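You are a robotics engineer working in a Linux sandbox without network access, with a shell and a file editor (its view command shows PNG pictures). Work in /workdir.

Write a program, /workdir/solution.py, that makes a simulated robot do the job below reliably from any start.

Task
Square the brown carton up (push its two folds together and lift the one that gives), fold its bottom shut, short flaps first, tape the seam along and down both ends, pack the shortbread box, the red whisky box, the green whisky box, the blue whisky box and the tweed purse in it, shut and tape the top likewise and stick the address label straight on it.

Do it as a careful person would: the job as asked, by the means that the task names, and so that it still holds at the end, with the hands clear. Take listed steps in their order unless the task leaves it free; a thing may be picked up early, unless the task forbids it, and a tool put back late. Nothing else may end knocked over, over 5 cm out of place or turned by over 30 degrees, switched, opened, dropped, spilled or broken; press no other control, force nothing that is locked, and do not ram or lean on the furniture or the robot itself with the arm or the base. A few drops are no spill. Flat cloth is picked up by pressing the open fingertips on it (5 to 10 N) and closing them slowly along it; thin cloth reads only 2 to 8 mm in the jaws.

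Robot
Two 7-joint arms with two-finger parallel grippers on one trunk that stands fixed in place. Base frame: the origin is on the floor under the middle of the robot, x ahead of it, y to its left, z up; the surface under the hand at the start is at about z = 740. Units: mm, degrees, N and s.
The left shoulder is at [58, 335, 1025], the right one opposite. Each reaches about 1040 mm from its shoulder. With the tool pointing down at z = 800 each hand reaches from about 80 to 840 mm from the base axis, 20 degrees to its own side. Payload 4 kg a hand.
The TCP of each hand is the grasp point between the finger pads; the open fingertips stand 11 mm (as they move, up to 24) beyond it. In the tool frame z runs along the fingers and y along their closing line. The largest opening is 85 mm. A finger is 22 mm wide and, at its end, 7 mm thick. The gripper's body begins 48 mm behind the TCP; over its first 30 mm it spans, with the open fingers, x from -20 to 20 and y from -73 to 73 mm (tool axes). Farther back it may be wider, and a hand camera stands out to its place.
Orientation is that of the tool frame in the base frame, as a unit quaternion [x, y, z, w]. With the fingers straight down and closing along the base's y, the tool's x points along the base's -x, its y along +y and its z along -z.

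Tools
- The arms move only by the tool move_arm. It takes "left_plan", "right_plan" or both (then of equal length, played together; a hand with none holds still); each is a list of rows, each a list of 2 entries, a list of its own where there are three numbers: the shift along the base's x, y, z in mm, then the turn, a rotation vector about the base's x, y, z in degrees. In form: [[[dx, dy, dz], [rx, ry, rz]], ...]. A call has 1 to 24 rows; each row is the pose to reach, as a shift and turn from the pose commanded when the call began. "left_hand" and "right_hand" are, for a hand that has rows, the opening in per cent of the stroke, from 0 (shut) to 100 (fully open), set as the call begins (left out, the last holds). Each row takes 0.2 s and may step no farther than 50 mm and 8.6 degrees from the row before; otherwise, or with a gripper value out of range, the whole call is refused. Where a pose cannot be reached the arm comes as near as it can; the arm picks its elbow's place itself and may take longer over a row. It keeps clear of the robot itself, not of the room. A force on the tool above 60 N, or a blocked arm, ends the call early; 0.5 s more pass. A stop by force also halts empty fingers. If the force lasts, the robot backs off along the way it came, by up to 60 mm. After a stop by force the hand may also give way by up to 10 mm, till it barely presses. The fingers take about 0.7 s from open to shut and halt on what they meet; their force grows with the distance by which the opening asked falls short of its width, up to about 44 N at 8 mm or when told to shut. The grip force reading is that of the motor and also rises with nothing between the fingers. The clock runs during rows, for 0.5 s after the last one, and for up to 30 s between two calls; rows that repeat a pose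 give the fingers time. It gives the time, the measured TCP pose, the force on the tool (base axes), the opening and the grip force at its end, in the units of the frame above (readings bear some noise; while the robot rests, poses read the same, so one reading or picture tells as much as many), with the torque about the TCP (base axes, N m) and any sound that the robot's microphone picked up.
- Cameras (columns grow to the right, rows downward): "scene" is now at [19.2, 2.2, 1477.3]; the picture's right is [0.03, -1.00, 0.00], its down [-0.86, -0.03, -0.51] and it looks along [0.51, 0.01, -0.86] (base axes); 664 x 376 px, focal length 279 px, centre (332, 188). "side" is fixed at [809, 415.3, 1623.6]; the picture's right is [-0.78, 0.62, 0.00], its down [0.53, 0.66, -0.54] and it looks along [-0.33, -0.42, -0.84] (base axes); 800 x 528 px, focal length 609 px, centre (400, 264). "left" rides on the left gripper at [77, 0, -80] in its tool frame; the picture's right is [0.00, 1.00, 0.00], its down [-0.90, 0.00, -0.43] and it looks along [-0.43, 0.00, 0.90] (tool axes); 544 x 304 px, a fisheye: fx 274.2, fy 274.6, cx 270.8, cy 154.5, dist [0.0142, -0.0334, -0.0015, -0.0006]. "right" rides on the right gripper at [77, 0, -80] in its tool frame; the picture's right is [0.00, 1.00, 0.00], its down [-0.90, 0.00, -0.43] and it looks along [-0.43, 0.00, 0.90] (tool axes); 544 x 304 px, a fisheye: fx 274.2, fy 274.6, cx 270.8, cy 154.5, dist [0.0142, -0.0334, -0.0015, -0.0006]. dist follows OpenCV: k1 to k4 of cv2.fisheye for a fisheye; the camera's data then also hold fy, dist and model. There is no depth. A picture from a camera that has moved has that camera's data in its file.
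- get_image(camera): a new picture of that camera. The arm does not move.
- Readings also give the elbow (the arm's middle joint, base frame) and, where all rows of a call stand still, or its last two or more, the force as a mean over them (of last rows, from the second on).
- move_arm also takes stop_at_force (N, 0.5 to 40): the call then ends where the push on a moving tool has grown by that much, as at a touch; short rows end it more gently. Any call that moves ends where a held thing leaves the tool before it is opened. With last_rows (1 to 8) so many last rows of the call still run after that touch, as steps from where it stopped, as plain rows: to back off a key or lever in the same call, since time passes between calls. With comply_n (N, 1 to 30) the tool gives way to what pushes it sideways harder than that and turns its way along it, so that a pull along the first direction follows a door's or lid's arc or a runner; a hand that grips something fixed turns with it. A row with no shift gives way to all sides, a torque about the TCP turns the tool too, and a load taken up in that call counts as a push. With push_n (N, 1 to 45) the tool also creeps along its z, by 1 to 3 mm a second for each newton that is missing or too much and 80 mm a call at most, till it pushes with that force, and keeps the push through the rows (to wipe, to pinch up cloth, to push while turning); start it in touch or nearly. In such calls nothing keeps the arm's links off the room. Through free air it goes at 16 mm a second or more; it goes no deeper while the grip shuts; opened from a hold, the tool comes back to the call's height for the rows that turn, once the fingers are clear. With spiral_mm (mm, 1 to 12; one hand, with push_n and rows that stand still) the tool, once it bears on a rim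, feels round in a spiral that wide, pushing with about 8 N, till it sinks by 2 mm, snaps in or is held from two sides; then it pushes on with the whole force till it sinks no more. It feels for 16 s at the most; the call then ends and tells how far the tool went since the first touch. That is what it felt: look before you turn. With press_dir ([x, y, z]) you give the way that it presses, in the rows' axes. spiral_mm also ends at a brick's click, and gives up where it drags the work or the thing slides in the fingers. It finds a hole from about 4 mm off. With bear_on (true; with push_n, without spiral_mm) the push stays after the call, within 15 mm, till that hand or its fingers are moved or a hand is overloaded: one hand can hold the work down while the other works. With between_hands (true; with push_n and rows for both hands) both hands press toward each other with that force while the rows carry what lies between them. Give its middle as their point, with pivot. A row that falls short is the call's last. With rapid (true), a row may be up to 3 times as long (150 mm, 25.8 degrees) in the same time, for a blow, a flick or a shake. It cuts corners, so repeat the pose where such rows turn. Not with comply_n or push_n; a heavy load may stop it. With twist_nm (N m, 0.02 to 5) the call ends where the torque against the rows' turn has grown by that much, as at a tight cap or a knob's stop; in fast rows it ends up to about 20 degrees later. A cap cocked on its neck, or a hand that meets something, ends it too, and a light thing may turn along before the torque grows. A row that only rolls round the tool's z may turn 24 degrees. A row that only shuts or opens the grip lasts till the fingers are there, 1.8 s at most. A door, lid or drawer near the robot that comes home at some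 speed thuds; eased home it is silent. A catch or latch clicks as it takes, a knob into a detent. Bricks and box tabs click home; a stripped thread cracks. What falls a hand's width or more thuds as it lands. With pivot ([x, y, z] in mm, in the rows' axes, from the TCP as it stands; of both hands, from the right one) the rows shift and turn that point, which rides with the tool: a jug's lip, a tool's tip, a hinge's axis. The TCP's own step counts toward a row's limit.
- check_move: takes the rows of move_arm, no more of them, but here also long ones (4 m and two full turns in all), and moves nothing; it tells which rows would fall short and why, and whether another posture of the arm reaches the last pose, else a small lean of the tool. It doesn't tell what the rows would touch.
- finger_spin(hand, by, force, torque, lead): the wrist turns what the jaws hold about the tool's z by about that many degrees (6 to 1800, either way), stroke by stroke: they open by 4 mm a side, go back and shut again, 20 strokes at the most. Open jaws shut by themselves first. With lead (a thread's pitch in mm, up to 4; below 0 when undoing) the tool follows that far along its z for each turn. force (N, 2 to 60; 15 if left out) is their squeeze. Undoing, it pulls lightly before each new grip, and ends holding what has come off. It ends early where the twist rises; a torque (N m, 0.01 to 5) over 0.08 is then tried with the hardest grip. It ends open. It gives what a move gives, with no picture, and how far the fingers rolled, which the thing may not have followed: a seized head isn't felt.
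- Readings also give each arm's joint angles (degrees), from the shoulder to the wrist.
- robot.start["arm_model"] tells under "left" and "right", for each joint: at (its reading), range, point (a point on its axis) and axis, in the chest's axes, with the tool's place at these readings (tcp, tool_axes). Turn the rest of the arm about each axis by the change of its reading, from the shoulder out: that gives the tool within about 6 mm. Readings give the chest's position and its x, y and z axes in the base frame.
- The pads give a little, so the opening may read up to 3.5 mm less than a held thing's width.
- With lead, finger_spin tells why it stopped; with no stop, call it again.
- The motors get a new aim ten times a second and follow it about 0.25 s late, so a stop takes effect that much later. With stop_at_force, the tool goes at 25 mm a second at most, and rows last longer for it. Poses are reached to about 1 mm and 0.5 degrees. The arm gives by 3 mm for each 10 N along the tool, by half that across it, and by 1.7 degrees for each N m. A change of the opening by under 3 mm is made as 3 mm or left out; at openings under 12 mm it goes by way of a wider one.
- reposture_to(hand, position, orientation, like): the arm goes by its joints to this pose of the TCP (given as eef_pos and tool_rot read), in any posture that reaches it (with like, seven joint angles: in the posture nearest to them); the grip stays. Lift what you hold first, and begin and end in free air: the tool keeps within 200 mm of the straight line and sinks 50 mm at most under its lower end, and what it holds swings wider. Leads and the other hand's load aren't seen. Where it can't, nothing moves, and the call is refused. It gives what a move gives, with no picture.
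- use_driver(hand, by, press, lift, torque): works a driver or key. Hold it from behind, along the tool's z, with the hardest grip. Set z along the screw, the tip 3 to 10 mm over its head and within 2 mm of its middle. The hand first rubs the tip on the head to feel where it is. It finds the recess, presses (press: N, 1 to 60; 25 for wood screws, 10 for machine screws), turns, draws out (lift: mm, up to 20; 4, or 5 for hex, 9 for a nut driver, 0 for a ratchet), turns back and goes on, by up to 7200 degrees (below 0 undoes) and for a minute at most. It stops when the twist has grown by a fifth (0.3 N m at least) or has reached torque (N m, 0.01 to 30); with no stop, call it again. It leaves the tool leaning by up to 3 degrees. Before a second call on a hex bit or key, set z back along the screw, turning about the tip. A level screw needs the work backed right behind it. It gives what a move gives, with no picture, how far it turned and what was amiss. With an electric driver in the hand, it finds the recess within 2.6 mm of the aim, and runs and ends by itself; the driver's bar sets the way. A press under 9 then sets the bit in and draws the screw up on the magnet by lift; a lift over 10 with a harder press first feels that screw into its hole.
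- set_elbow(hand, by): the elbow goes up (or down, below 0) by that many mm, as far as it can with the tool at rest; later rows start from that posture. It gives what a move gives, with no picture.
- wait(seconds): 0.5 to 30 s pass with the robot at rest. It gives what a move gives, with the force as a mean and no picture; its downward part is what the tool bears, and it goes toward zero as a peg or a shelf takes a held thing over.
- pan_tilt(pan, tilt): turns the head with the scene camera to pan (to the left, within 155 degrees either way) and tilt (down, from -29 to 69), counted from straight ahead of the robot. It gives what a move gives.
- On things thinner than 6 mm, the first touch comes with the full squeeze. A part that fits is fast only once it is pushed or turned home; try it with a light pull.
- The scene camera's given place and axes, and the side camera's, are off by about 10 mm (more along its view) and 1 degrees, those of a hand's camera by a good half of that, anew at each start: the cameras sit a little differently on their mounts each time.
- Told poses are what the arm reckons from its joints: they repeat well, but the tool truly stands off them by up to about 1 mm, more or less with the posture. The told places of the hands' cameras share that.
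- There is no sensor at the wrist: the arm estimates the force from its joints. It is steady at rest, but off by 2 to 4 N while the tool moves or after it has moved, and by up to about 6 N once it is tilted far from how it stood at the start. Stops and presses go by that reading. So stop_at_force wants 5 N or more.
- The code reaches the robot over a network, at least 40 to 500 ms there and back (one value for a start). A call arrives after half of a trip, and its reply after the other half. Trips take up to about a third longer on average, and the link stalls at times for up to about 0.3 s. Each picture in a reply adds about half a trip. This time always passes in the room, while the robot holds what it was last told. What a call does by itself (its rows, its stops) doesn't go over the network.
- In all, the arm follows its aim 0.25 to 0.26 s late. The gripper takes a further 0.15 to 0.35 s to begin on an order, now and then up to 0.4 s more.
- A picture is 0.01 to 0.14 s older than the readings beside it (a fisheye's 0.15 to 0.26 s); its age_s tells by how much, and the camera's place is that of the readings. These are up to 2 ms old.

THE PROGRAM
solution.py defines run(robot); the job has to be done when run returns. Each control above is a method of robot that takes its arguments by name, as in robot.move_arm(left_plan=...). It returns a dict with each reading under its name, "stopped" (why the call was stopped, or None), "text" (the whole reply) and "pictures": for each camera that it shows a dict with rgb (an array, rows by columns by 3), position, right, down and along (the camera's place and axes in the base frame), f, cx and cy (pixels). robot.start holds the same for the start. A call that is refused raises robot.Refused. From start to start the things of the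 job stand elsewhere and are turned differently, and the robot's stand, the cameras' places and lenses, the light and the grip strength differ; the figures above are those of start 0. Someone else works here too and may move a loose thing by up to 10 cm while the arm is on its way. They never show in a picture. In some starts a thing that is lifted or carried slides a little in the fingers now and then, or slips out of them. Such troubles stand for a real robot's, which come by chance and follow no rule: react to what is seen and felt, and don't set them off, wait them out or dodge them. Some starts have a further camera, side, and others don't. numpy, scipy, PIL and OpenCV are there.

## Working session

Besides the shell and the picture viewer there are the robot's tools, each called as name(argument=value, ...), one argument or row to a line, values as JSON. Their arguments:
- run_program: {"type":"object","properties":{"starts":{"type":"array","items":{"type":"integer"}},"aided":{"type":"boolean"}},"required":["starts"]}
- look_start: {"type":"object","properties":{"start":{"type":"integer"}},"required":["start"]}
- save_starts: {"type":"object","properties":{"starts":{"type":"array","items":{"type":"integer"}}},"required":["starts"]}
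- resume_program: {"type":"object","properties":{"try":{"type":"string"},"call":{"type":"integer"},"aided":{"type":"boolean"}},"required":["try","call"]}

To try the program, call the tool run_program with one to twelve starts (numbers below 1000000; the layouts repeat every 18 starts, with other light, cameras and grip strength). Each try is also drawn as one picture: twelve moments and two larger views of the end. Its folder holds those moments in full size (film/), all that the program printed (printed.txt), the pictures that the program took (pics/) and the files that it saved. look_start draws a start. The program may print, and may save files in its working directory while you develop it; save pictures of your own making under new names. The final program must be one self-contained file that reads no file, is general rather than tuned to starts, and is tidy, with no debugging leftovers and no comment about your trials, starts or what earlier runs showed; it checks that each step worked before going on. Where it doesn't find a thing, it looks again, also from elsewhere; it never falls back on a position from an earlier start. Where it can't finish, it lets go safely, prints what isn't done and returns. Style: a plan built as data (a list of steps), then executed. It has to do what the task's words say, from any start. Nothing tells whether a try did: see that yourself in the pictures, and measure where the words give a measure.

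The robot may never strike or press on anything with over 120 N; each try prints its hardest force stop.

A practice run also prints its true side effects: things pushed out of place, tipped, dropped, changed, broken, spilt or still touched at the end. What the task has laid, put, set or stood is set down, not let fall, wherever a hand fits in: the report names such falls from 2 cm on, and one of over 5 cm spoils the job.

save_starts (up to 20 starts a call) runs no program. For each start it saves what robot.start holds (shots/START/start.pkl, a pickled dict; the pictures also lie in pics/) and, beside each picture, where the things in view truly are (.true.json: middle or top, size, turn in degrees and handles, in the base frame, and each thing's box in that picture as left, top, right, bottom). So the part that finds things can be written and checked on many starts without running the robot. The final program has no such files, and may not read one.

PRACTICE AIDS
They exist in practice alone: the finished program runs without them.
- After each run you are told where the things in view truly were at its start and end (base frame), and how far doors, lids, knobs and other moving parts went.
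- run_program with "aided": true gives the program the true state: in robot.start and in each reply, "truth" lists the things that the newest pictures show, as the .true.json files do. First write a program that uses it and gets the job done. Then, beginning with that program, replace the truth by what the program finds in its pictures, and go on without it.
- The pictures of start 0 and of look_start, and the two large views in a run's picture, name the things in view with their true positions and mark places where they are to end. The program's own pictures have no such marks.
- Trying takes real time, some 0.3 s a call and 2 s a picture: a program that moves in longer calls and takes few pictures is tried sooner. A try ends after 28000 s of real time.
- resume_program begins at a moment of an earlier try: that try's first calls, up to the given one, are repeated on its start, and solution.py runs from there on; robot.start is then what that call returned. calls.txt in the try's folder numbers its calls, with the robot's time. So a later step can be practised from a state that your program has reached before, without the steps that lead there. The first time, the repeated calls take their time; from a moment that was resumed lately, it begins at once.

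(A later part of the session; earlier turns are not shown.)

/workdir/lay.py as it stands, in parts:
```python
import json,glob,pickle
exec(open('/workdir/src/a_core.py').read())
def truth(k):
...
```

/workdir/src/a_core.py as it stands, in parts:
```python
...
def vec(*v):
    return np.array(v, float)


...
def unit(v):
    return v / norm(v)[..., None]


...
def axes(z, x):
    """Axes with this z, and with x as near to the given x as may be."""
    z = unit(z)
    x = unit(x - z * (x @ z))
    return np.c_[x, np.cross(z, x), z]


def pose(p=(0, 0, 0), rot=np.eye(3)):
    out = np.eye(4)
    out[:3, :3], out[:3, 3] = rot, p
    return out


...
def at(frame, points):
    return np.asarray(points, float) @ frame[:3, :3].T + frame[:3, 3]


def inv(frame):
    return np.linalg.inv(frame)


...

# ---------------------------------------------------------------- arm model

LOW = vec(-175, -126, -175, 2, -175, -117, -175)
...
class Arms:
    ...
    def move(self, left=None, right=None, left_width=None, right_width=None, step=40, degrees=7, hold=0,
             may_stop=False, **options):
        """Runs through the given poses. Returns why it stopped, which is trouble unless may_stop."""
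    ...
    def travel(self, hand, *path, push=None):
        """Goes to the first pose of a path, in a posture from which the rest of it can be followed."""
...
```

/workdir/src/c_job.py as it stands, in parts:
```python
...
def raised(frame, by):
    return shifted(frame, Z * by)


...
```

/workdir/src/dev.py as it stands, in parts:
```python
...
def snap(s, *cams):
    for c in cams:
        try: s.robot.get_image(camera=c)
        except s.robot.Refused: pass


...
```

```bash
cd /workdir && cat src/c_job.py
```

```text
# ---------------------------------------------------------------- the job

LONG, SHORT, FLAP, CARD = 220.0, 150.0, 75.0, 3.0  # the carton, inside its walls
HALF = vec(LONG / 2 + CARD, SHORT / 2 + CARD, 50.5)


def touching(point, rot, towards, width=0):
    """The tool's pose with the fingertip edge that leads in a direction at this point."""
    lead = 11 * np.clip(30 * rot[:, 0] @ towards, -1, 1)
    return tip_pose(point - rot[:, 0] * lead, rot, width)


def raised(frame, by):
    return shifted(frame, Z * by)


class Job(Senses):

    def tall_blocks(self):
        """Wall lamps, picture light, leaflets, wall and stave rack, counted from the table's front edge."""
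        return [block(self.room, low, high) for low, high in (
            ((370, -400, 460), (900, -90, 580)), ((530, -200, 340), (900, 160, 420)),
            ((490, -1200, 0), (900, 1200, 120)), ((550, -1200, 0), (900, 1200, 290)),
            ((690, -1200, 0), (900, 1200, 1200)), ((80, -1200, 0), (900, -410, 150)))]

    def room_blocks(self):
        return self.tall_blocks() + [block(self.room, (0, -1200, -100), (900, 1200, 55))]

    def all_blocks(self, hand):
        return self.room_blocks() + ([] if self.carton is None else [block(self.carton, *self.extent())])

    def extent(self):
        return -HALF - Z * self.flaps[0], HALF + Z * self.flaps[1]

    def awkwardness(self, paths):
        """The cost of paths for the arms, with that of coming near the room or each other."""
        balls = np.vstack([HAND_BALLS[2:], (0, 0, -HAND, 60)])
        centres = [np.array([at(p, balls[:, :3]) for p in path]) for path in paths.values()]
        gap = min((distance_to(self.room_blocks(), c) - balls[:, 3]).min() for c in centres)
        if len(centres) == 2:
            apart = norm(centres[0][:, :, None] - centres[1][:, None]) - balls[:, 3] - balls[:, 3:]
            gap = min(gap, apart.min() - 10)
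        return sum(self.rate(h, path)[1][0] for h, path in paths.items()) + 0.5 * max(0, 10 - gap) ** 2

    def easiest(self, paths_of, *choices):
        """The combination of choices whose paths suit the arms best."""
        return min(product(*choices), key=lambda c: self.awkwardness(paths_of(*c)))

    def both(self, path_of, **options):
        return self.move(**{h: path_of(h) for h in HANDS}, **options)

    def travel_both(self, paths):
        for h in HANDS:
            self.travel(h, *paths[h])

    def squeeze(self, left, right, force):
        self.move(left, right, step=50, degrees=8.5, push_n=force, between_hands=True)

    # ------------------------------------------------------------ squaring up

    def square_up(self):
        a, b = self.flat[:3, 0], self.flat[:3, 1]
        middle = self.flat[:3, 3].copy()

        def stop(s, lean, height=0.8):
            return touching(middle + a * s + Z * (height + 22 * sin(lean)), turn(b, -lean) @ axes(-Z, -a), a, 10)

        def lifter(s, height, lean=0):
            return touching(middle + a * s + Z * height, turn(b, lean) @ axes(-Z, a), -a, 10)

        def arc(angle):
            return lifter(LONG / 2 + SHORT * cos(angle) + CARD * sin(angle), SHORT * sin(angle) - 5)

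        def catch(angle, sink=0, back=0):
            z, y = -cos(60) * a - sin(60) * Z, -sin(60) * a + cos(60) * Z
            corner = middle + a * (LONG / 2 + (SHORT - sink) * cos(angle)) + Z * (CARD + (SHORT - sink) * sin(angle))
            corner += CARD * (Z + a * np.tan(np.radians(90 - max(angle, 80) / 2)))
            tips = corner - 20 * (a / np.tan(np.radians(max(angle, 60))) + Z) + 20 * y
            return pose(tips - z * 22 + (a + Z) * 0.7 * back, axes(z, b))

        self.grip(left=34, right=34)
        self.travel("left", stop(-117, 6, 90), stop(-117, 6), push=a)
        self.travel("right", lifter(266, 90, -4), lifter(266, 1, -4), push=a)
        self.move(stop(-117, 6, 10), lifter(266, 10, -4))
        self.move([stop(-117, 6), stop(-106, 6)], [lifter(266, 1, -4), lifter(256, 1, -4)], step=5)
        for force, rise, inward, n in ((42, 12, 0, 8), (22, 35, 6, 8), (6, 6, 2, 4)):
            rows = [shifted(self.aim["right"], (Z * rise - a * inward) * (i + 1) / n) for i in range(n)]
            self.squeeze([self.aim["left"]] * n, rows, force)
        middle += a * ((at(self.tool("left"), (-11, 0, 23.5)) - middle) @ a + 111)
        angles = range(30, 86, 5)
        self.move([stop(-111 - 2 * sin(t), np.clip(t - 40, 6, 25)) for t in angles], [arc(t) for t in angles],
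                  step=20, hold=12)
        self.move(right=[arc(t) for t in range(80, 19, -10)] + [lifter(265, 80), lifter(265, 200)], step=25)
        self.grip(right=40)
        self.travel("right", catch(28, 0, 70), catch(90), catch(131))
        self.move(right=[catch(28, 0, 25), catch(28)], step=12)
        self.move(right=[catch(t, 3 * np.clip((t - 60) / 30, 0, 1)) for t in range(30, 91, 6)], step=20)
        self.move(right=catch(90, 3), hold=5, push_n=18, press_dir=[0, 0, -1])
        sink = catch(90)[2, 3] - self.tool("right")[2, 3] + 5
        self.aim["right"] = raised(self.tool("right"), -5)
        self.move(left=[stop(-140, 25, 30), stop(-250, 25, 200)])
        self.move(right=[catch(t, sink * np.clip((126 - t) / 20, 0, 1)) for t in range(96, 133, 6)], step=20)
        self.wait(8)
        self.move(right=[catch(t, sink * np.clip((126 - t) / 20, 0, 0.6)) for t in range(126, 89, -6)], step=20)
        self.move(right=catch(90, 0, 70), step=15)
        self.carton = pose(middle + Z * HALF[1], axes(b, a))

    # ------------------------------------------------------------ carrying the carton between both hands

    def resting(self, frame, lift=0):
        """The carton's pose at the height at which it stands on the table."""
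        low, high = self.extent()
        down = frame[2, :3]
        out = frame.copy()
        out[2, 3] = TABLE + lift - np.minimum(down * low, down * high).sum()
        return out

    def carry(self, rolling, angles, leans, phases, offset=(0, 0, 0)):
        """Rolls or swivels the carton on to the work spot, held by the walls that face left and right."""
        self.find_carton()
        start = self.carton
        k = np.argmax(np.abs(start[1, :3]))
        across = start[:3, k] * np.sign(start[1, k])

        def course(angle):
            rots = [turn(across if rolling else Z, angle * f) @ start[:3, :3] for f in np.linspace(0, 1, 16)]
            return [self.resting(pose(p, rot), 10) for p, rot in zip(np.linspace(start[:3, 3], self.spot, 16), rots)]

        def held(h, lean, phase, frame, gap=0):
            out, slant = SIDE[h] * across, turn(across, phase if rolling else phase * SIDE[h]) @ -Z
            rot = axes(-out * cos(lean) + slant * sin(lean), -slant)
            return frame @ inv(start) @ touching(start[:3, 3] + offset + out * (HALF[k] + gap), rot, -out, 85)

        def paths(angle, *slant):
            frames = course(angle)
            end = self.resting(frames[-1])
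            return {h: [raised(held(h, *slant, start, 40), 40), held(h, *slant, start, 40),
                        *[held(h, *slant, f) for f in frames[::3]],
                        held(h, *slant, end, 25), raised(held(h, *slant, end, 40), 40)] for h in HANDS}

        angle, *slant = self.easiest(paths, angles, leans, phases)
        frames, path = course(angle), paths(angle, *slant)
        end = self.resting(frames[-1])
        self.grip(left=85, right=85)
        self.travel_both(path)
        self.both(lambda h: path[h][1])
        self.both(lambda h: held(h, *slant, start), step=10)
        self.squeeze([self.aim["left"]] * 5, [self.aim["right"]] * 5, 15)
        gap = {h: (self.tool(h) - held(h, *slant, start))[:3, 3] @ across * SIDE[h] for h in HANDS}
        self.squeeze(*[[held(h, *slant, f, gap[h]) for f in frames] for h in HANDS], 15)
        self.squeeze(*[[raised(self.aim[h], -d) for d in (3, 6, 8, 10, 11)] for h in HANDS], 12)
        self.both(lambda h: held(h, *slant, end, gap[h] + 25), step=8)
        self.both(lambda h: path[h][-1])
        self.carton = end @ inv(start) @ shifted(start, across * (gap["left"] - gap["right"]) / 2)

    def stand_bottom_up(self):
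        self.carry(True, [90], (25, 35, 45), (-45, -30, -15))

    def turn_lengthwise(self):
        self.carry(False, [wrap(40 - yaw_of(self.carton), 180)], (65, 80), (-15, 0, 15), Z * 20)
        self.carry(False, [wrap(-yaw_of(self.carton), 180)], (65, 80), (-15, 0, 15), Z * 20)

    # ------------------------------------------------------------ flaps

    def top(self):
        """The middle of the upper face as it is with the flaps shut; x runs along the seam."""
        return flat_pose(*self.carton[:2, 3], wrap(yaw_of(self.carton), 180), self.carton[2, 3] + HALF[2] + CARD)

    def bend(self, long, angles, hold):
        """Pushes a pair of flaps through these angles (0 upright, 90 shut), one with each hand."""
        self.find_carton()
        top, face = self.top(), np.sign(angles[-1])

        def path(h, out, lean, sway):
            hinge = top[:3, 3] + out * (SHORT if long else LONG) / 2 - Z * (CARD if long else 6.5)
            side = np.cross(Z, out)
            side *= np.sign(side @ (SHOULDER[h] - hinge))
            rot = axes(-out * sin(lean) - side * sin(sway) - Z * cos(lean), out)

            def on_flap(angle, gap=0):
                along, normal = Z * cos(angle) - out * sin(angle), face * (out * cos(angle) + Z * sin(angle))
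                bulk = 11 * abs(rot[:, 0] @ normal) + 7 * abs(rot[:, 1] @ normal)
                return tip_pose(hinge + along * 52 + normal * (CARD * (face > 0) + bulk + gap), rot)

            ready = shifted(on_flap(0), face * out * (20 + FLAP * abs(sin(angles[0]))))
            back = [on_flap(t) for t in np.linspace(angles[-1], angles[-1] - face * 65, 5)]
            return [raised(ready, 45), ready, *[on_flap(t) for t in np.linspace(0, angles[-1], 13)],
                    *back, raised(back[-1], top[2, 3] + 125 - back[-1][2, 3])]

        def paths(sign, lean_left, lean_right, sway):
            return {h: path(h, top[:3, int(long)] * sign * SIDE[h], lean, sway)
                    for h, lean in zip(HANDS, (lean_left, lean_right))}

        sideways = top[1, int(long)]
        if abs(sideways) > 0.7:
            rows = paths(*self.easiest(paths, [np.sign(sideways)], (20, 30), (20, 30), (0, 12)))
        else:
            rows = paths(*self.easiest(paths, (1, -1), (0, 12, 24), (0, 12, 24), (0, 12)))
        self.grip(left=0, right=0)
        self.travel_both(rows)
        self.both(lambda h: rows[h][1:15], step=15)
        if angles[-1] > 100:
            self.both(lambda h: self.aim[h], hold=8, push_n=13, press_dir=[0, 0, -1])
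        self.wait(hold)
        self.both(lambda h: rows[h][15:], step=20)

    def fold_short(self):
        self.bend(False, (0, 132), 20)

    def fold_long(self):
        self.bend(True, (0, 91), 8)
        self.flaps[0] = 48

    # ------------------------------------------------------------ taping

    def take_gun(self):
        grasp = self.gun @ pose((-187, 34.5, 2), axes(-Z, X))
        self.grip(right=55)
        self.travel("right", raised(grasp, 90), grasp)
        self.move(right=grasp, step=20)
        self.grip(right=0)
        self.load["right"] = [np.c_[at(inv(GUN_GRIP), GUN_BALLS[:, :3]), GUN_BALLS[:, 3]]]
        self.move(right=[raised(grasp, 20), raised(grasp, 150)], step=20)
        self.snap("side", "right")

    def gun_pose(self, along, height, pitch, aside=0):
        """The right hand's pose with the roller at this place over the seam; the gun runs towards the robot."""
        top = self.top()
        ahead = -top[:3, 0]
        return pose(at(top, (along, -aside, height)), axes(-top[:3, 1], ahead * cos(pitch) - Z * sin(pitch))) @ GUN_GRIP

    def hold_seam(self):
        top = self.top()

        def straddle(lean, side, height):
            rot = axes(top[:3, 0] * sin(lean) - Z * cos(lean), side * top[:3, 0])
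            return touching(at(top, (-85, 0, height)), rot, -Z, 70)

        choice = self.easiest(lambda *c: {"left": [straddle(*c, 80), straddle(*c, 0)]}, (25, 35), (-1,))
        self.grip(left=70)
        self.travel("left", straddle(*choice, 80), straddle(*choice, 0))
        self.move(left=[straddle(*choice, 40), straddle(*choice, 1)], step=10)
        self.move(left=self.aim["left"], hold=5, push_n=18, press_dir=[0, 0, -1], bear_on=True)

    def tape_ready(self):
        self.find_carton()
        g = self.gun_pose
        self.travel("right", g(0, -10, 78, 140), g(155, -45, 78, 140), g(155, -45, 78), g(130, -45, 78), g(125, 12, 78), g(-125, 12, 78), g(-155, -45, 85))
        self.hold_seam()
        self.snap("side", "scene", "left")

    def tape(self):
        g, top = self.gun_pose, self.top()
        down = dict(push_n=10, press_dir=[0, 0, -1])
        self.move(right=[g(155, -48, 78, 140), g(155, -48, 65), g(135, -48, 62)], step=30)
        self.move(right=g(117, -48, 62), step=3, hold=2)
        self.snap("side")
        self.move(right=[g(117, -10, 62)], step=4)
        self.snap("side")
        self.move(right=[g(118, 0, 64), g(119, 9, 68), g(113, 15, 74), g(102, 14, 80)], step=4)
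        self.move(right=self.aim["right"], hold=5, **down)
        self.snap("side")
        height = at(inv(top), (self.aim["right"] @ inv(GUN_GRIP))[:3, 3])[2]
        print(height)
        self.move(right=[g(70, height, 90), g(-10, height, 90)], step=5, **down)
        rot = axes(-top[:3, 1] * sin(35) - Z * cos(35), -top[:3, 0])
        hold = touching(at(top, (-30, 55, 0)), rot, -Z)
        self.move(left=raised(self.aim["left"], 25), step=15)
        self.move(left=[shifted(self.aim["left"], top[:3, 1] * 90), shifted(hold, top[:3, 1] * 20 + Z * 25), raised(hold, 8)], left_width=0)
        self.move(left=raised(hold, 3), hold=6, push_n=16, press_dir=[0, 0, -1], bear_on=True)
        self.snap("side")
        self.move(right=g(-106, height, 90), step=5, **down)
        self.snap("side")
        self.move(right=[g(-120, 12, 90), g(-165, 5, 90)], step=5)
        self.snap("side")
        for h in (-15, -28, -38, -45):
            self.move(right=g(-167, h, 90), step=4)
            self.snap("side")
        self.move(right=[g(-185, -45, 90), g(-185, 0, 90)], step=5)
        self.snap("side", "scene")


GUN_GRIP = pose((-190, 34.5, 2), axes(vec(sin(7), 0, -cos(7)), X))
GUN_BALLS = vec((0, 8, 0, 36), (-50, 30, 0, 40), (-104, 60, 0, 62), (-235, 34, 0, 22), (-280, 34, 0, 22))


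PLAN = [
    ("survey", Job.survey),
    ("square", Job.square_up),
    ("bottomup", Job.stand_bottom_up),
    ("short1", Job.fold_short),
    ("lengthwise", Job.turn_lengthwise),
    ("long1", Job.fold_long),
    ("gun1", Job.take_gun),
    ("ready1", Job.tape_ready),
    ("tape1", Job.tape),
]
```

```bash
cd /workdir && cat src/b_truth.py src/dev.py mk.py mock.py lg.sh
```

```text
import json
MOCK = False


class Senses(Arms):
    def __init__(self, robot):
        super().__init__(robot)
        self.obstacles = self.all_blocks
        self.flaps = [75, 75]
        self.carton = None

    def thing(self, name):
        return [t for t in self.robot.start["truth"] if t["name"] == name]

    def survey(self):
        lays = json.load(open('/workdir/layouts.json'))
        c = self.thing("shortbread box")[0]
        lay = min(lays.values(), key=lambda l: min([norm(vec(*t['centre']) - c['centre']) for t in l['truth'] if t['name'] == c['name']]))
        self.room = np.array(lay['room'])
        get = lambda n: [t for t in lay['truth'] if t['name'] == n]
        c = get("brown carton")[0]
        self.flat = flat_pose(*c["centre"][:2], c["yaw"])
        self.spot = at(self.room, (np.clip(470 - self.room[0, 3], 135, 205), 10, 0))
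        g = get("red tape gun")
        g = flat_pose(*g[0]["centre"][:2], g[0]["yaw"]) if g else self.room @ pose((212, -283, 0))
        self.gun = g @ pose((142, -51, 29))

    def find_carton(self):
        c = [t for t in self.state.get("truth", []) if t["name"] == "brown carton"]
        if not c or MOCK: return
        c = c[0]
        old = self.carton
        new = pose(old[:3, 3], turn(Z, wrap(c["yaw"] - yaw_of(old), 180)) @ old[:3, :3]) if abs(old[2, 0]) < 0.5 else old.copy()
        if abs(old[2, 0]) > 0.5:
            new[:3, :3] = turn(Z, self.yaw_fix(c, old)) @ old[:3, :3]
        n = new[:3, 1] * np.sign(new[:3, 1] @ (old[:3, 3] - c["centre"]))
        new[:2, 3] = (c["centre"] + n * 76.5)[:2]
        print('carton off', (new - old)[:2, 3], round(wrap(c["yaw"] - yaw_of(old), 180), 1))
        self.carton = new

    def yaw_fix(self, c, old):
        print(c); return 0


import json, pickle, os, traceback
np.set_printoptions(precision=1, suppress=True, linewidth=170)
CFG = json.load(open('/workdir/dev.json'))


class Counting:
    def __init__(s, robot, n): s.r, s.n, s.start, s.Refused = robot, n, robot.start, robot.Refused
    def __getattr__(s, k):
        def call(**kw):
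            s.n += 1
            return getattr(s.r, k)(**kw)
        return call


def tr(reply):
    out = []
    for t in reply.get('truth', []):
        n = t['name']
        if not (n.startswith('brown carton') or 'tape' in n): continue
        n = n.replace('brown carton', 'C').replace(' flap', '').replace('bottom', 'b').replace('top', 't')
        if 'now' in t:
            if n[-1] in CFG.get('flaps', 'b') or 'wall' in n: out.append(f"{n[2].upper()}{n[-1] if 'wall' not in n else 'w'}{t['now']:.0f}")
        elif n == 'C': out.append(f"C{t['centre']}y{t['yaw']:.0f}t{t['tilt']}")
        elif n == 'C inside': pass
        elif 'gun' in n: out.append(f"G{t['centre']}y{t['yaw']:.0f}t{t['tilt']}") if CFG.get('gun') else None
        else: out.append(str(t))
    return ' '.join(sorted(out)).replace('.0', '').replace(', ', ',')


def ints(v): return ','.join(str(int(round(x))) for x in v)


def report(s):
    l = s.state
    ex = [t.split('; the commanded')[0] for t in l['text'].split('\n') if t and not t.startswith(('time', 'left_', 'right_', 'chest', 'head', 'stops so')) and 'joints allow' not in t]
    line = f"{s.robot.n} " + ' '.join(f"{h[0]}{ints(l[h + '_eef_pos'])} F{ints(l[h + '_ft_force'])} w{l[h + '_grip_width']:.0f}" for h in HANDS) + ' ' + tr(l)
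    LOG.write(line + ' ' + str(ex or '') + ' q ' + ints(s.joints('left')) + ' ' + ints(s.joints('right')) + '\n'); LOG.flush()
    if ex and CFG.get('loud', 1): print(s.robot.n, [e[:110] for e in ex])


def snap(s, *cams):
    for c in cams:
        try: s.robot.get_image(camera=c)
        except s.robot.Refused: pass


Arms.report = report
Arms.snap = snap
_rate = Arms.rate
def rate(s, hand, path, push=None, q=None):
    q, c = _rate(s, hand, path, push, q)
    LOG.write(f'  rate {hand} {c[0]:.0f}\n')
    return q, c
Arms.rate = rate
SKIP = ('robot', 'state', 'obstacles', 'random')


def run(robot):
    global LOG
    LOG = open('log.txt', 'w', buffering=1)
    job = Job(Counting(robot, CFG.get('call', 0)))
    names = [p[0] for p in PLAN]
    first = 0
    if CFG.get('state'):
        job.__dict__.update(pickle.load(open(CFG['state'], 'rb')))
        first = names.index(CFG['from'])
    if CFG.get('pre'): exec(open(CFG['pre']).read(), globals(), {'job': job})
    for name, f, *args in PLAN[first:]:
        pickle.dump({k: v for k, v in job.__dict__.items() if k not in SKIP}, open(f'st_{name}.pkl', 'wb'))
        print(f'== {name} from call {job.robot.n} t={job.state["time"]:.0f}'); LOG.write(f'== {name} {job.robot.n}\n')
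        if name == CFG.get('stop'): break
        try: f(job, *args)
        except Trouble as e:
            print('TROUBLE', e, [f.lineno for f in traceback.extract_tb(e.__traceback__)]); job.snap('side'); break
        if CFG.get('snap'): job.snap(*CFG['snap'])
    else:
        pickle.dump({k: v for k, v in job.__dict__.items() if k not in SKIP}, open('st_END.pkl', 'wb'))
        print(f'== END call {job.robot.n}'); LOG.write(f'== END {job.robot.n}\n')
# mk.py [run:step[>from]] [stop=name] [k=json...]: builds solution.py for development
import sys,json,glob,re,os
cfg={'snap':['side']}
open('/workdir/solution.py','w').write('def run(robot): print("BUILD FAILED")\n')
for a in sys.argv[1:]:
    if '=' in a:
        k,v=a.split('=',1)
        try: cfg[k]=json.loads(v)
        except Exception: cfg[k]=v
    else:
        run,step=a.split(':'); step,_,frm=step.partition('>'); d=glob.glob(f'/workdir/runs/{int(run):03d}_*')[0]
        cfg['state']=f'{d}/st_{step}.pkl'; cfg['from']=frm or step
        cfg['call']=int(re.search(rf'== {step} (?:from )?call (\d+)',open(d+'/printed.txt').read()).group(1))
        print('resume',os.path.basename(d),cfg['call'])
json.dump(cfg,open('/workdir/dev.json','w'))
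src=['a_core','b_truth' if cfg.get('truth',1) else 'b_vision','c_job','dev']
open('/workdir/solution.py','w').write(''.join(open(f'/workdir/src/{f}.py').read() for f in src))
compile(open('/workdir/solution.py').read(),'solution.py','exec')
# mock.py [layouts...] : kinematic dry run of solution.py (dev build with truth)
import sys,json,pickle,os,io,contextlib,time
os.makedirs('/tmp/mock',exist_ok=True); os.chdir('/tmp/mock')
G={}; exec(compile(open('/workdir/solution.py').read(),'solution.py','exec'),G); globals().update({k:v for k,v in G.items() if not k.startswith('__')})
LAY=json.load(open('/workdir/layouts.json'))
class Mock:
    class Refused(Exception): pass
    def __init__(s,k):
        s.start=pickle.load(open(f'/workdir/shots/{k}/start.pkl','rb')); s.start['truth']=LAY[str(k)]['truth']
        s.q={h:vec(*s.start[h+'_joint angles']) for h in HANDS}; s.w={h:85 for h in HANDS}; s.t=0; s.job=None; s.worst={}; s.step=''
        s.cmd={h:tool_at(h,s.q[h]) for h in HANDS}; s.start.update(s.reply())
    def reply(s,stopped=None):
        r={'stopped':stopped,'text':'','time':s.t,'pictures':{}}
        for h in HANDS:
            T=tool_at(h,s.q[h]); r.update({h+'_eef_pos':T[:3,3].tolist(),h+'_tool_rot':Rotation.from_matrix(T[:3,:3]).as_quat().tolist(),h+'_joint angles':s.q[h].tolist(),h+'_ft_force':[0,0,0],h+'_torque':[0,0,0],h+'_grip_width':s.w[h]})
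        return r
    def note(s,tracks):
        n=max(len(t) for t in tracks.values()); T={h:tracks.get(h,np.repeat(s.q[h][None],n,0)) for h in HANDS}
        B={h:arm_balls(h,T[h],s.job.load[h]) for h in HANDS}; w=s.worst.setdefault(s.step,{})
        def put(k,v): w[k]=min(w.get(k,1e9),v)
        put('arms',(norm(B['left'][0][:,:,None]-B['right'][0][:,None])-B['left'][1][:,None]-B['right'][1]).min())
        for h in tracks:
            put('J'+h[0],joint_margin(T[h]).min()); put('room'+h[0],(distance_to(s.job.tall_blocks()+OWN_BODY,B[h][0])-B[h][1]).min())
            put('tab'+h[0],(B[h][0][:,:,2]-B[h][1]-TABLE)[:,np.r_[:10,12:len(HAND_BALLS)+10]].min())
    def move_arm(s,**kw):
        tr={}; miss=0
        for h in HANDS:
            if kw.get(h+'_hand') is not None: s.w[h]=max(kw[h+'_hand']*0.85,MOCKW.get(h,0))
            if h+'_plan' not in kw: continue
            rows=[pose(s.cmd[h][:3,3]+d,Rotation.from_rotvec(np.radians(r)).as_matrix()@s.cmd[h][:3,:3]) for d,r in kw[h+'_plan']]
            tr[h],m=follow(h,s.q[h],rows); s.q[h]=tr[h][-1]; s.cmd[h]=rows[-1]; miss=max(miss,m)
        s.t+=0.5+0.2*len(rows); s.note(tr); return s.reply('short' if miss>10 else None)
    def reposture_to(s,hand,position,orientation,like):
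        q=vec(*like); s.note({hand:np.linspace(s.q[hand],q,20)}); s.t+=np.abs(q-s.q[hand]).max()/12; s.q[hand]=q; s.cmd[hand]=tool_at(hand,q); return s.reply()
    def wait(s,seconds): s.t+=seconds; return s.reply()
    def get_image(s,camera): return s.reply()
    def pan_tilt(s,**k): return s.reply()
MOCKW={}
G['LOG']=open('log.txt','w'); G['MOCK']=True
VERB='-v' in sys.argv; only=[a[1:] for a in sys.argv if a[0]=='+']
for k in [int(a) for a in sys.argv[1:] if a.isdigit()] or [0,1,2,3,5,6,9,10,11,12,13,15,16,17]:
    m=Mock(k); job=Job(Counting(m,0)); m.job=job; out=''; t0=time.process_time()
    for name,f,*args in PLAN:
        m.step=name; G['LOG'].write(f'== {name}\n')
        try: f(job,*args)
        except Trouble as e: out+=f' {name}: TROUBLE {e} {[f.lineno for f in traceback.extract_tb(e.__traceback__)][1:]}'; break
    for name,w in m.worst.items():
        bad={a:round(v) for a,v in w.items() if VERB and (not only or name in only) or v<{'J':5,'r':12,'a':5,'t':10}[a[0]]}
        if bad: out+=f' {name}{bad}'.replace("'",'').replace(': ','=').replace(',','')
    print(k,f't={m.t:.0f} cpu={time.process_time()-t0:.0f}',out,flush=True)
#!/bin/bash
# lg.sh run from_call to_call [width]
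awk -v a=$2 -v b=$3 '$1>=a && $1<=b && $1 ~ /^[0-9]+$/' runs/$(printf %03d $1)_*/log.txt | sed 's/ q .*//' | cut -c1-${4:-170}
```

```bash
cd /workdir && ls runs | tail -5; ls runs/032_start0 runs/032_start0/pics; cat runs/032_start0/printed.txt | cut -c1-200; ./lg.sh 32 100 131 230
```

```text
028_start0
029_start0
030_start0
031_start0
032_start0
runs/032_start0:
calls.txt
film
film.png
log.txt
pics
printed.txt
solution.py
st_END.pkl
st_tape1.pkl

runs/032_start0/pics:
134_side.json
134_side.png
137_side.json
137_side.png
139_side.json
139_side.png
144_side.json
144_side.png
151_side.json
151_side.png
154_side.json
154_side.png
156_side.json
156_side.png
158_side.json
158_side.png
160_side.json
160_side.png
162_side.json
162_side.png
164_side.json
164_side.png
166_side.json
166_side.png
167_scene.json
167_scene.png
168_side.json
168_side.png
== tape1 from call 99 t=296
107 ['heard: rip']
10.299029290648264
109 ['heard: rip, rip, rip']
110 ['heard: rip']
111 ['stopped in row 2 (left hand): the held thing left the tool']
116 ['heard: rip, rip, rip']
== END call 131
100 l388,-52,936 F0,3,17 w72 r723,-71,1022 F2,-2,-2 w22 Bb90 Bw91 C[473,22,866]y177t90 Fb90 G[716,-69,972]y176t90 Lb90 Rb90 Rw89 
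101 l388,-52,936 F0,3,18 w72 r706,-71,1023 F5,-1,-2 w22 Bb90 Bw91 C[473,22,866]y177t90 Fb90 G[701,-70,973]y176t90 Lb90 Rb90 Rw89 
103 l388,-52,936 F0,3,18 w72 r706,-71,1061 F6,-3,-4 w22 Bb90 Bw91 C[472,22,867]y177t90 Fb90 G[700,-70,1011]y176t90 Lb90 Rb90 Rw89 
105 l388,-52,936 F0,3,18 w72 r640,-67,1113 F3,-1,-3 w22 Bb90 Bw91 C[473,21,866]y177t90 Fb90 G[649,-66,1064]y175t90 Lb90 Rb90 Rw89 
106 l388,-52,936 F0,3,18 w72 r637,-66,1114 F4,0,-4 w22 Bb90 Bw91 C[473,21,866]y177t90 Fb90 G[646,-66,1065]y175t90 Lb90 Rb90 Rw89 
107 l388,-53,936 F0,3,18 w72 r637,-66,1110 F3,-2,5 w22 Bb90 Bw91 C[473,21,866]y177t90 Fb90 G[646,-65,1060]y176t90 Lb90 Rb90 Rw89 ['heard: rip']
109 l388,-53,936 F0,2,18 w72 r519,-60,1119 F4,-1,7 w22 Bb90 Bw91 C[473,21,866]y177t90 Fb90 G[537,-60,1072]y-49t90 Lb90 Rb90 Rw89 ['heard: rip, rip, rip']
110 l388,-53,936 F0,2,18 w72 r494,-58,1118 F3,-2,5 w22 Bb90 Bw91 C[473,21,866]y177t90 Fb90 G[511,-59,1072]y-134t90 Lb90 Rb90 Rw89 ['heard: rip']
111 l387,-51,953 F1,1,-2 w71 r494,-58,1118 F2,-3,-2 w22 Bb90 Bw91 C[473,22,866]y177t90 Fb90 G[510,-59,1072]y-161t90 Lb90 Rb90 Rw89 ['stopped in row 2 (left hand): the held thing left the tool']
112 l387,-53,962 F0,2,-3 w71 r494,-58,1119 F2,-3,-2 w22 Bb90 Bw91 C[473,22,866]y177t90 Fb90 G[511,-59,1072]y-159t90 Lb90 Rb90 Rw89 
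113 l443,15,946 F2,0,0 w0 r494,-58,1119 F2,-2,-2 w22 Bb90 Bw91 C[473,22,866]y177t90 Fb90 G[511,-58,1072]y-159t90 Lb90 Rb90 Rw89 
114 l443,13,939 F-1,3,16 w0 r493,-58,1119 F2,-2,-2 w22 Bb90 Bw91 C[473,20,866]y177t90 Fb90 G[510,-59,1072]y-160t90 Lb90 Rb90 Rw89 
116 l443,13,939 F-1,3,16 w0 r398,-54,1119 F3,-3,8 w22 Bb90 Bw91 C[473,20,866]y177t90 Fb90 G[415,-54,1071]y-173t90 Lb90 Rb90 Rw89 ['heard: rip, rip, rip']
118 l443,13,939 F-1,2,15 w0 r338,-50,1112 F4,-2,-1 w22 Bb90 Bw91 C[473,20,866]y177t90 Fb90 G[356,-51,1065]y-71t89 Lb90 Rb90 Rw89 
120 l443,13,939 F-1,2,15 w0 r337,-50,1094 F2,-3,0 w22 Bb90 Bw91 C[473,20,866]y177t90 Fb90 G[354,-51,1047]y-117t89 Lb90 Rb90 Rw89 
122 l443,13,939 F-1,2,15 w0 r336,-50,1081 F3,-2,0 w22 Bb90 Bw91 C[473,20,866]y177t90 Fb90 G[354,-51,1034]y-117t89 Lb90 Rb90 Rw89 
124 l443,13,939 F-1,2,15 w0 r336,-50,1071 F1,-2,-1 w22 Bb90 Bw91 C[473,20,866]y177t90 Fb90 G[353,-51,1024]y-113t89 Lb90 Rb90 Rw89 
126 l443,13,939 F0,2,15 w0 r336,-50,1065 F-1,-3,5 w22 Bb90 Bw91 C[473,20,866]y177t90 Fb90 G[353,-51,1018]y-139t89 Lb90 Rb90 Rw89 
128 l443,13,939 F-1,3,16 w0 r319,-50,1109 F2,0,-3 w22 Bb90 Bw91 C[473,20,866]y177t90 Fb90 G[336,-50,1062]y-113t89 Lb90 Rb90 Rw89 
```

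View /workdir/start0/pics/000_side.png

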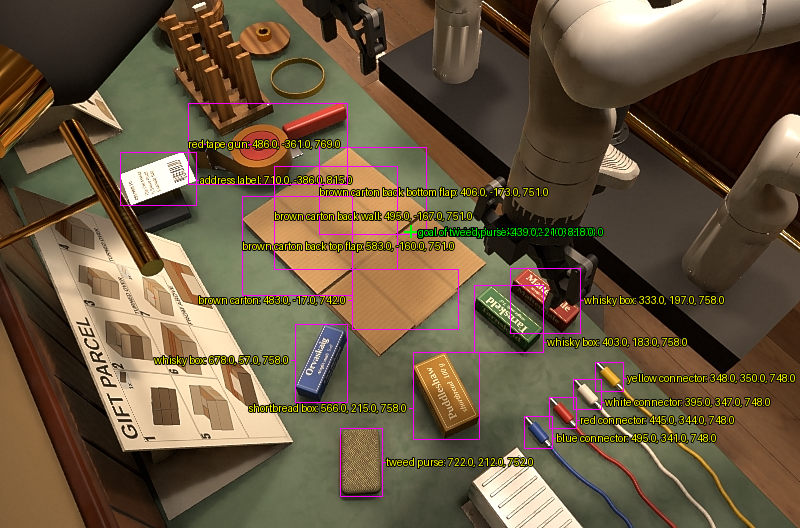

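```bash
cd /workdir && cat crop.py; cat camu.py; python crop.py v/a.png 4 2 250 60 520 330 runs/032_start0/pics/{134,137,139,144,154,156,162,166}_side.png
```

```text
import sys
from PIL import Image, ImageDraw
import numpy as np, os
# crop.py out cols scale x0 y0 x1 y1 files...
out,cols,sc=sys.argv[1],int(sys.argv[2]),float(sys.argv[3]); box=tuple(map(int,sys.argv[4:8])); fs=sys.argv[8:]
w,h=int((box[2]-box[0])*sc),int((box[3]-box[1])*sc)
W=Image.new('RGB',(w*cols,h*((len(fs)+cols-1)//cols)))
for k,f in enumerate(fs):
    i=Image.open(f).convert('RGB').crop(box).resize((w,h),Image.LANCZOS)
    i=Image.fromarray((255*(np.array(i)/255.)**0.65).astype('uint8'))
    ImageDraw.Draw(i).text((3,3),os.path.basename(f),fill=(255,255,0)); W.paste(i,((k%cols)*w,(k//cols)*h))
W.save(out)
import numpy as np, json, cv2
from PIL import Image
def load(png):
    c=json.load(open(png[:-4]+'.json')); c['rgb']=np.array(Image.open(png).convert('RGB'))
    for k in ('position','right','down','along'): c[k]=np.array(c[k],float)
    return c
def proj(c,P):
    d=np.asarray(P,float)-c['position']; x=d@c['right']; y=d@c['down']; z=d@c['along']
    if 'dist' in c:
        r=np.hypot(x,y)+1e-9; t=np.arctan2(r,z); k=c['dist']; td=t*(1+k[0]*t**2+k[1]*t**4+k[2]*t**6+k[3]*t**8)
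        td=np.where(t>1.4,10,td)
        return np.stack([c['cx']+c['f']*td*x/r,c['cy']+c['fy']*td*y/r],-1)
    z=np.maximum(z,1e-3)
    return np.stack([c['cx']+c['f']*x/z,c['cy']+c['f']*y/z],-1)
def ray(c,uv):
    uv=np.asarray(uv,float); x=(uv[...,0]-c['cx'])/c['f']; y=(uv[...,1]-c['cy'])/c.get('fy',c['f'])
    if 'dist' in c:
        td=np.hypot(x,y)+1e-9; t=td.copy(); k=c['dist']
        for _ in range(20): t=td/(1+k[0]*t**2+k[1]*t**4+k[2]*t**6+k[3]*t**8)
        d=np.stack([np.sin(t)*x/td,np.sin(t)*y/td,np.cos(t)],-1)
    else: d=np.stack([x,y,np.ones_like(x)],-1)
    d=d@np.stack([c['right'],c['down'],c['along']]); return d/np.linalg.norm(d,axis=-1,keepdims=True)
def onz(c,uv,z):
    d=ray(c,uv); return c['position']+d*((z-c['position'][2])/d[...,2])[...,None]
def plane(c,o,u,v,ur,vr,s,grid=0):
    # image columns along u, rows along v
    o,u,v=[np.array(a,float) for a in (o,u,v)]
    U,V=np.meshgrid(np.arange(ur[0],ur[1],1/s),np.arange(vr[0],vr[1],1/s))
    m=proj(c,o+U[...,None]*u+V[...,None]*v).astype(np.float32)
    im=cv2.remap(c['rgb'],m[...,0],m[...,1],cv2.INTER_CUBIC)
    if grid:
        for g in range(int(np.ceil(ur[0]/grid))*grid,int(ur[1]),grid):
            x=int((g-ur[0])*s); im[:,x]=im[:,x]//2+np.array([0,120,120],np.uint8); cv2.putText(im,str(g),(x+2,12),0,0.4,(255,255,0))
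        for g in range(int(np.ceil(vr[0]/grid))*grid,int(vr[1]),grid):
            y=int((g-vr[0])*s); im[y]=im[y]//2+np.array([0,120,120],np.uint8); cv2.putText(im,str(g),(2,y-2),0,0.4,(255,255,0))
    return im
def gam(im,g=0.6): return (255*(im/255.)**g).astype(np.uint8)
def save(f,im): Image.fromarray(im).save(f)
```

View /workdir/v/a.png

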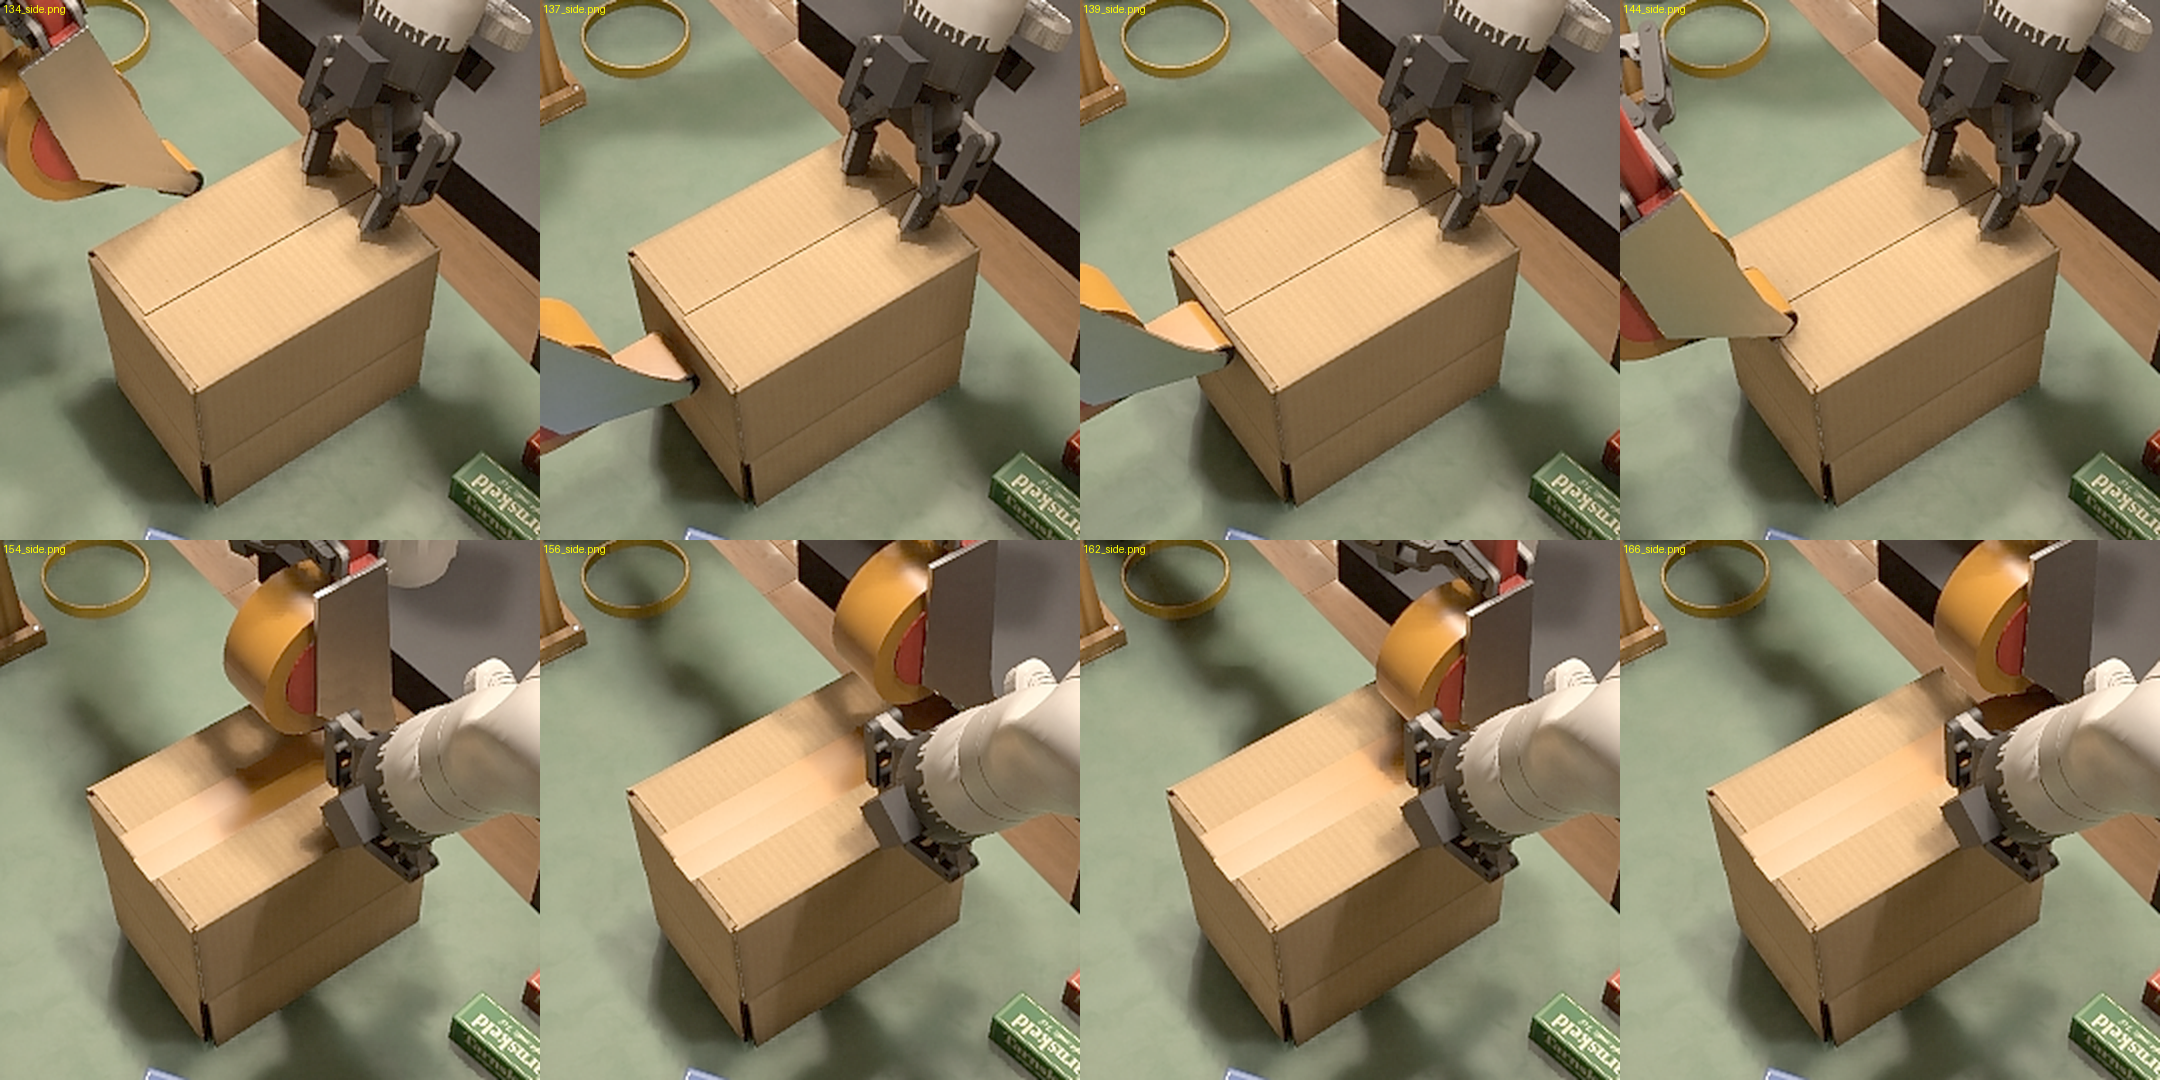

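```bash
cd /workdir && python - <<'E'
s=open('src/a_core.py').read()
s=s.replace('''# ---------------------------------------------------------------- arm model
''','''def viewpoint(eye, target, up):
    """The tool's pose in which its camera looks from eye at target."""
    along = unit(target - eye)
    return pose(eye, axes(along, np.cross(along, up))) @ inv(pose((77, 0, -80), axes(vec(-0.43, 0, 0.9), Y)))


# ---------------------------------------------------------------- arm model
''')
open('src/a_core.py','w').write(s)
E
cat > pre.py <<'E'
s=job
s.move(left=raised(s.aim['left'],60),left_width=85)
top=s.top()
v=viewpoint(at(top,(-130,230,90)),at(top,(-140,0,0)),Z)
s.travel('left',v)
s.snap('left')
g=s.gun_pose
s.move(right=g(-185,30,90),step=5)
s.snap('left')
s.move(right=g(-205,60,90),step=5)
s.snap('left','side','scene')
E
python mk.py '32:END>tape1' stop=tape1 gun=1 pre=/workdir/pre.py
```

```text
resume 032_start0 131
```

resume_program(
  try="032_start0",
  call=131,
  aided=true,
)

```text
start 0: the program ran to its end; ended at 364 s after 11 calls; force stops 0; side effects: tape gun is still touched; picture: runs/033_start0/film.png
truly, at the start (base frame, mm): brown carton middle [483.0, -17.0, 742.0], turned -86.0 degrees; shortbread box middle [566.0, 215.0, 758.0], turned -105.0 degrees; brown carton inside top [439.0, -21.0, 818.0], turned -86.0 degrees; whisky box middle [333.0, 197.0, 758.0], turned 94.0 degrees; whisky box middle [403.0, 183.0, 758.0], turned -85.0 degrees; whisky box middle [678.0, 57.0, 758.0], turned -149.0 degrees; tweed purse middle [722.0, 212.0, 752.0], turned 54.0 degrees; address label middle [710.0, -386.0, 815.0], turned -101.0 degrees; brown carton back bottom flap middle [406.0, -173.0, 751.0], turned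 to 0.0 degrees (shut 90.0, open 0.0); brown carton back wall middle [495.0, -167.0, 751.0], turned to 178.0 degrees (shut 90.0, open 0.0); blue connector middle [495.0, 341.0, 748.0], turned 176.0 degrees; red connector middle [445.0, 344.0, 748.0], turned 176.0 degrees; white connector middle [395.0, 347.0, 748.0], turned 176.0 degrees; brown carton back top flap middle [583.0, -160.0, 751.0], turned to 0.0 degrees (shut 90.0, open 0.0); yellow connector middle [348.0, 350.0, 748.0], turned 176.0 degrees; red tape gun middle [486.0, -361.0, 769.0], turned -9.0 degrees
truly, at the end (base frame, mm): brown carton middle [473.0, 22.0, 866.0], turned 177.0 degrees; shortbread box middle [566.0, 215.0, 758.0], turned -105.0 degrees; brown carton inside top [468.0, -55.0, 911.0], turned 177.0 degrees; whisky box middle [333.0, 197.0, 758.0], turned 94.0 degrees; whisky box middle [403.0, 183.0, 758.0], turned -85.0 degrees; whisky box middle [678.0, 57.0, 758.0], turned -149.0 degrees; tweed purse middle [722.0, 212.0, 752.0], turned 54.0 degrees; address label middle [710.0, -386.0, 815.0], turned -101.0 degrees; red tape gun middle [316.0, -49.0, 1122.0], turned -117.0 degrees; brown carton right bottom flap middle [393.0, -51.0, 913.0], turned to 90.1 degrees (shut 90.0, open 0.0); brown carton right wall middle [355.0, -48.0, 866.0], turned to 88.6 degrees (shut 90.0, open 0.0); brown carton front bottom flap middle [470.0, -16.0, 917.0], turned to 90.3 degrees (shut 90.0, open 0.0); brown carton right top flap middle [355.0, -48.0, 782.0], turned to -0.0 degrees (shut 90.0, open 0.0); brown carton front top flap middle [473.0, 22.0, 778.0], turned to 0.4 degrees (shut 90.0, open 0.0); brown carton back bottom flap middle [463.0, -93.0, 917.0], turned to 90.3 degrees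 (shut 90.0, open 0.0); brown carton left bottom flap middle [540.0, -58.0, 913.0], turned to 90.0 degrees (shut 90.0, open 0.0)
truly, parts that move: brown carton back bottom flap turns from 90 (shut) to 0 (open) degrees: 0 at the start, 0 to 90.3 on the way, 90.3 at the end; brown carton back wall turns from 90 (shut) to 0 (open) degrees: 178 at the start, 91.4 to 178 on the way, 91.4 at the end; brown carton back top flap turns from 90 (shut) to 0 (open) degrees: 0 at the start, 0 to 0 on the way, 0 at the end; brown carton right bottom flap turns from 90 (shut) to 0 (open) degrees: 90 at the start, 90 to 90.1 on the way, 90.1 at the end; brown carton right wall turns from 90 (shut) to 0 (open) degrees: 88.6 at the start, 88.6 to 88.6 on the way, 88.6 at the end; brown carton front bottom flap turns from 90 (shut) to 0 (open) degrees: 90.3 at the start, 90.3 to 90.3 on the way, 90.3 at the end; brown carton left bottom flap turns from 90 (shut) to 0 (open) degrees: 90 at the start, 90 to 90 on the way, 90 at the end; brown carton right top flap turns from 90 (shut) to 0 (open) degrees: -0 at the start, -0 to -0 on the way, -0 at the end
139 ['heard: snap']
== tape1 from call 142 t=364
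```

```bash
cd /workdir && ./lg.sh 33 131 150 230; ls runs/033_start0/pics; python crop.py v/a.png 3 1.3 0 0 544 304 runs/033_start0/pics/*left.png
```

```text
132 l443,15,991 F1,-1,-2 w82 r319,-50,1109 F2,0,-2 w22 Bb90 Bw91 C[473,22,866]y177t90 Fb90 G[336,-50,1062]y-116t89 Lb90 Lw89 Rb90 Rw89 
133 l694,336,964 F1,0,-2 w85 r319,-50,1109 F3,-2,-3 w22 Bb90 Bw91 C[473,22,866]y177t90 Fb90 G[336,-50,1062]y-115t89 Lb90 Rb90 Rw89 
134 l787,331,1013 F2,1,-1 w85 r319,-50,1109 F1,-3,-3 w22 Bb90 Bw91 C[473,22,866]y177t90 Fb90 G[336,-50,1062]y-116t89 Lb90 Rb90 Rw89 
135 l343,96,938 F2,-2,-1 w85 r319,-50,1109 F1,-3,-3 w22 Bb90 C[473,22,866]y177t90 Fb90 G[336,-50,1062]y-116t89 Lb90 Rb90 Rw89 
137 l343,96,938 F2,-2,-1 w85 r319,-50,1139 F2,-2,-4 w22 Bb90 C[473,22,866]y177t90 Fb90 G[337,-50,1092]y-111t89 Lb90 Rb90 Rw89 
139 l343,96,938 F3,-2,-1 w85 r298,-49,1169 F3,-2,-3 w22 Bb90 C[473,22,866]y177t90 Fb90 G[316,-49,1122]y-113t89 Lb90 Rb90 Rw89 ['heard: snap']
169_side.json
169_side.png
175_left.json
175_left.png
177_left.json
177_left.png
179_left.json
179_left.png
180_side.json
180_side.png
181_scene.json
181_scene.png
```

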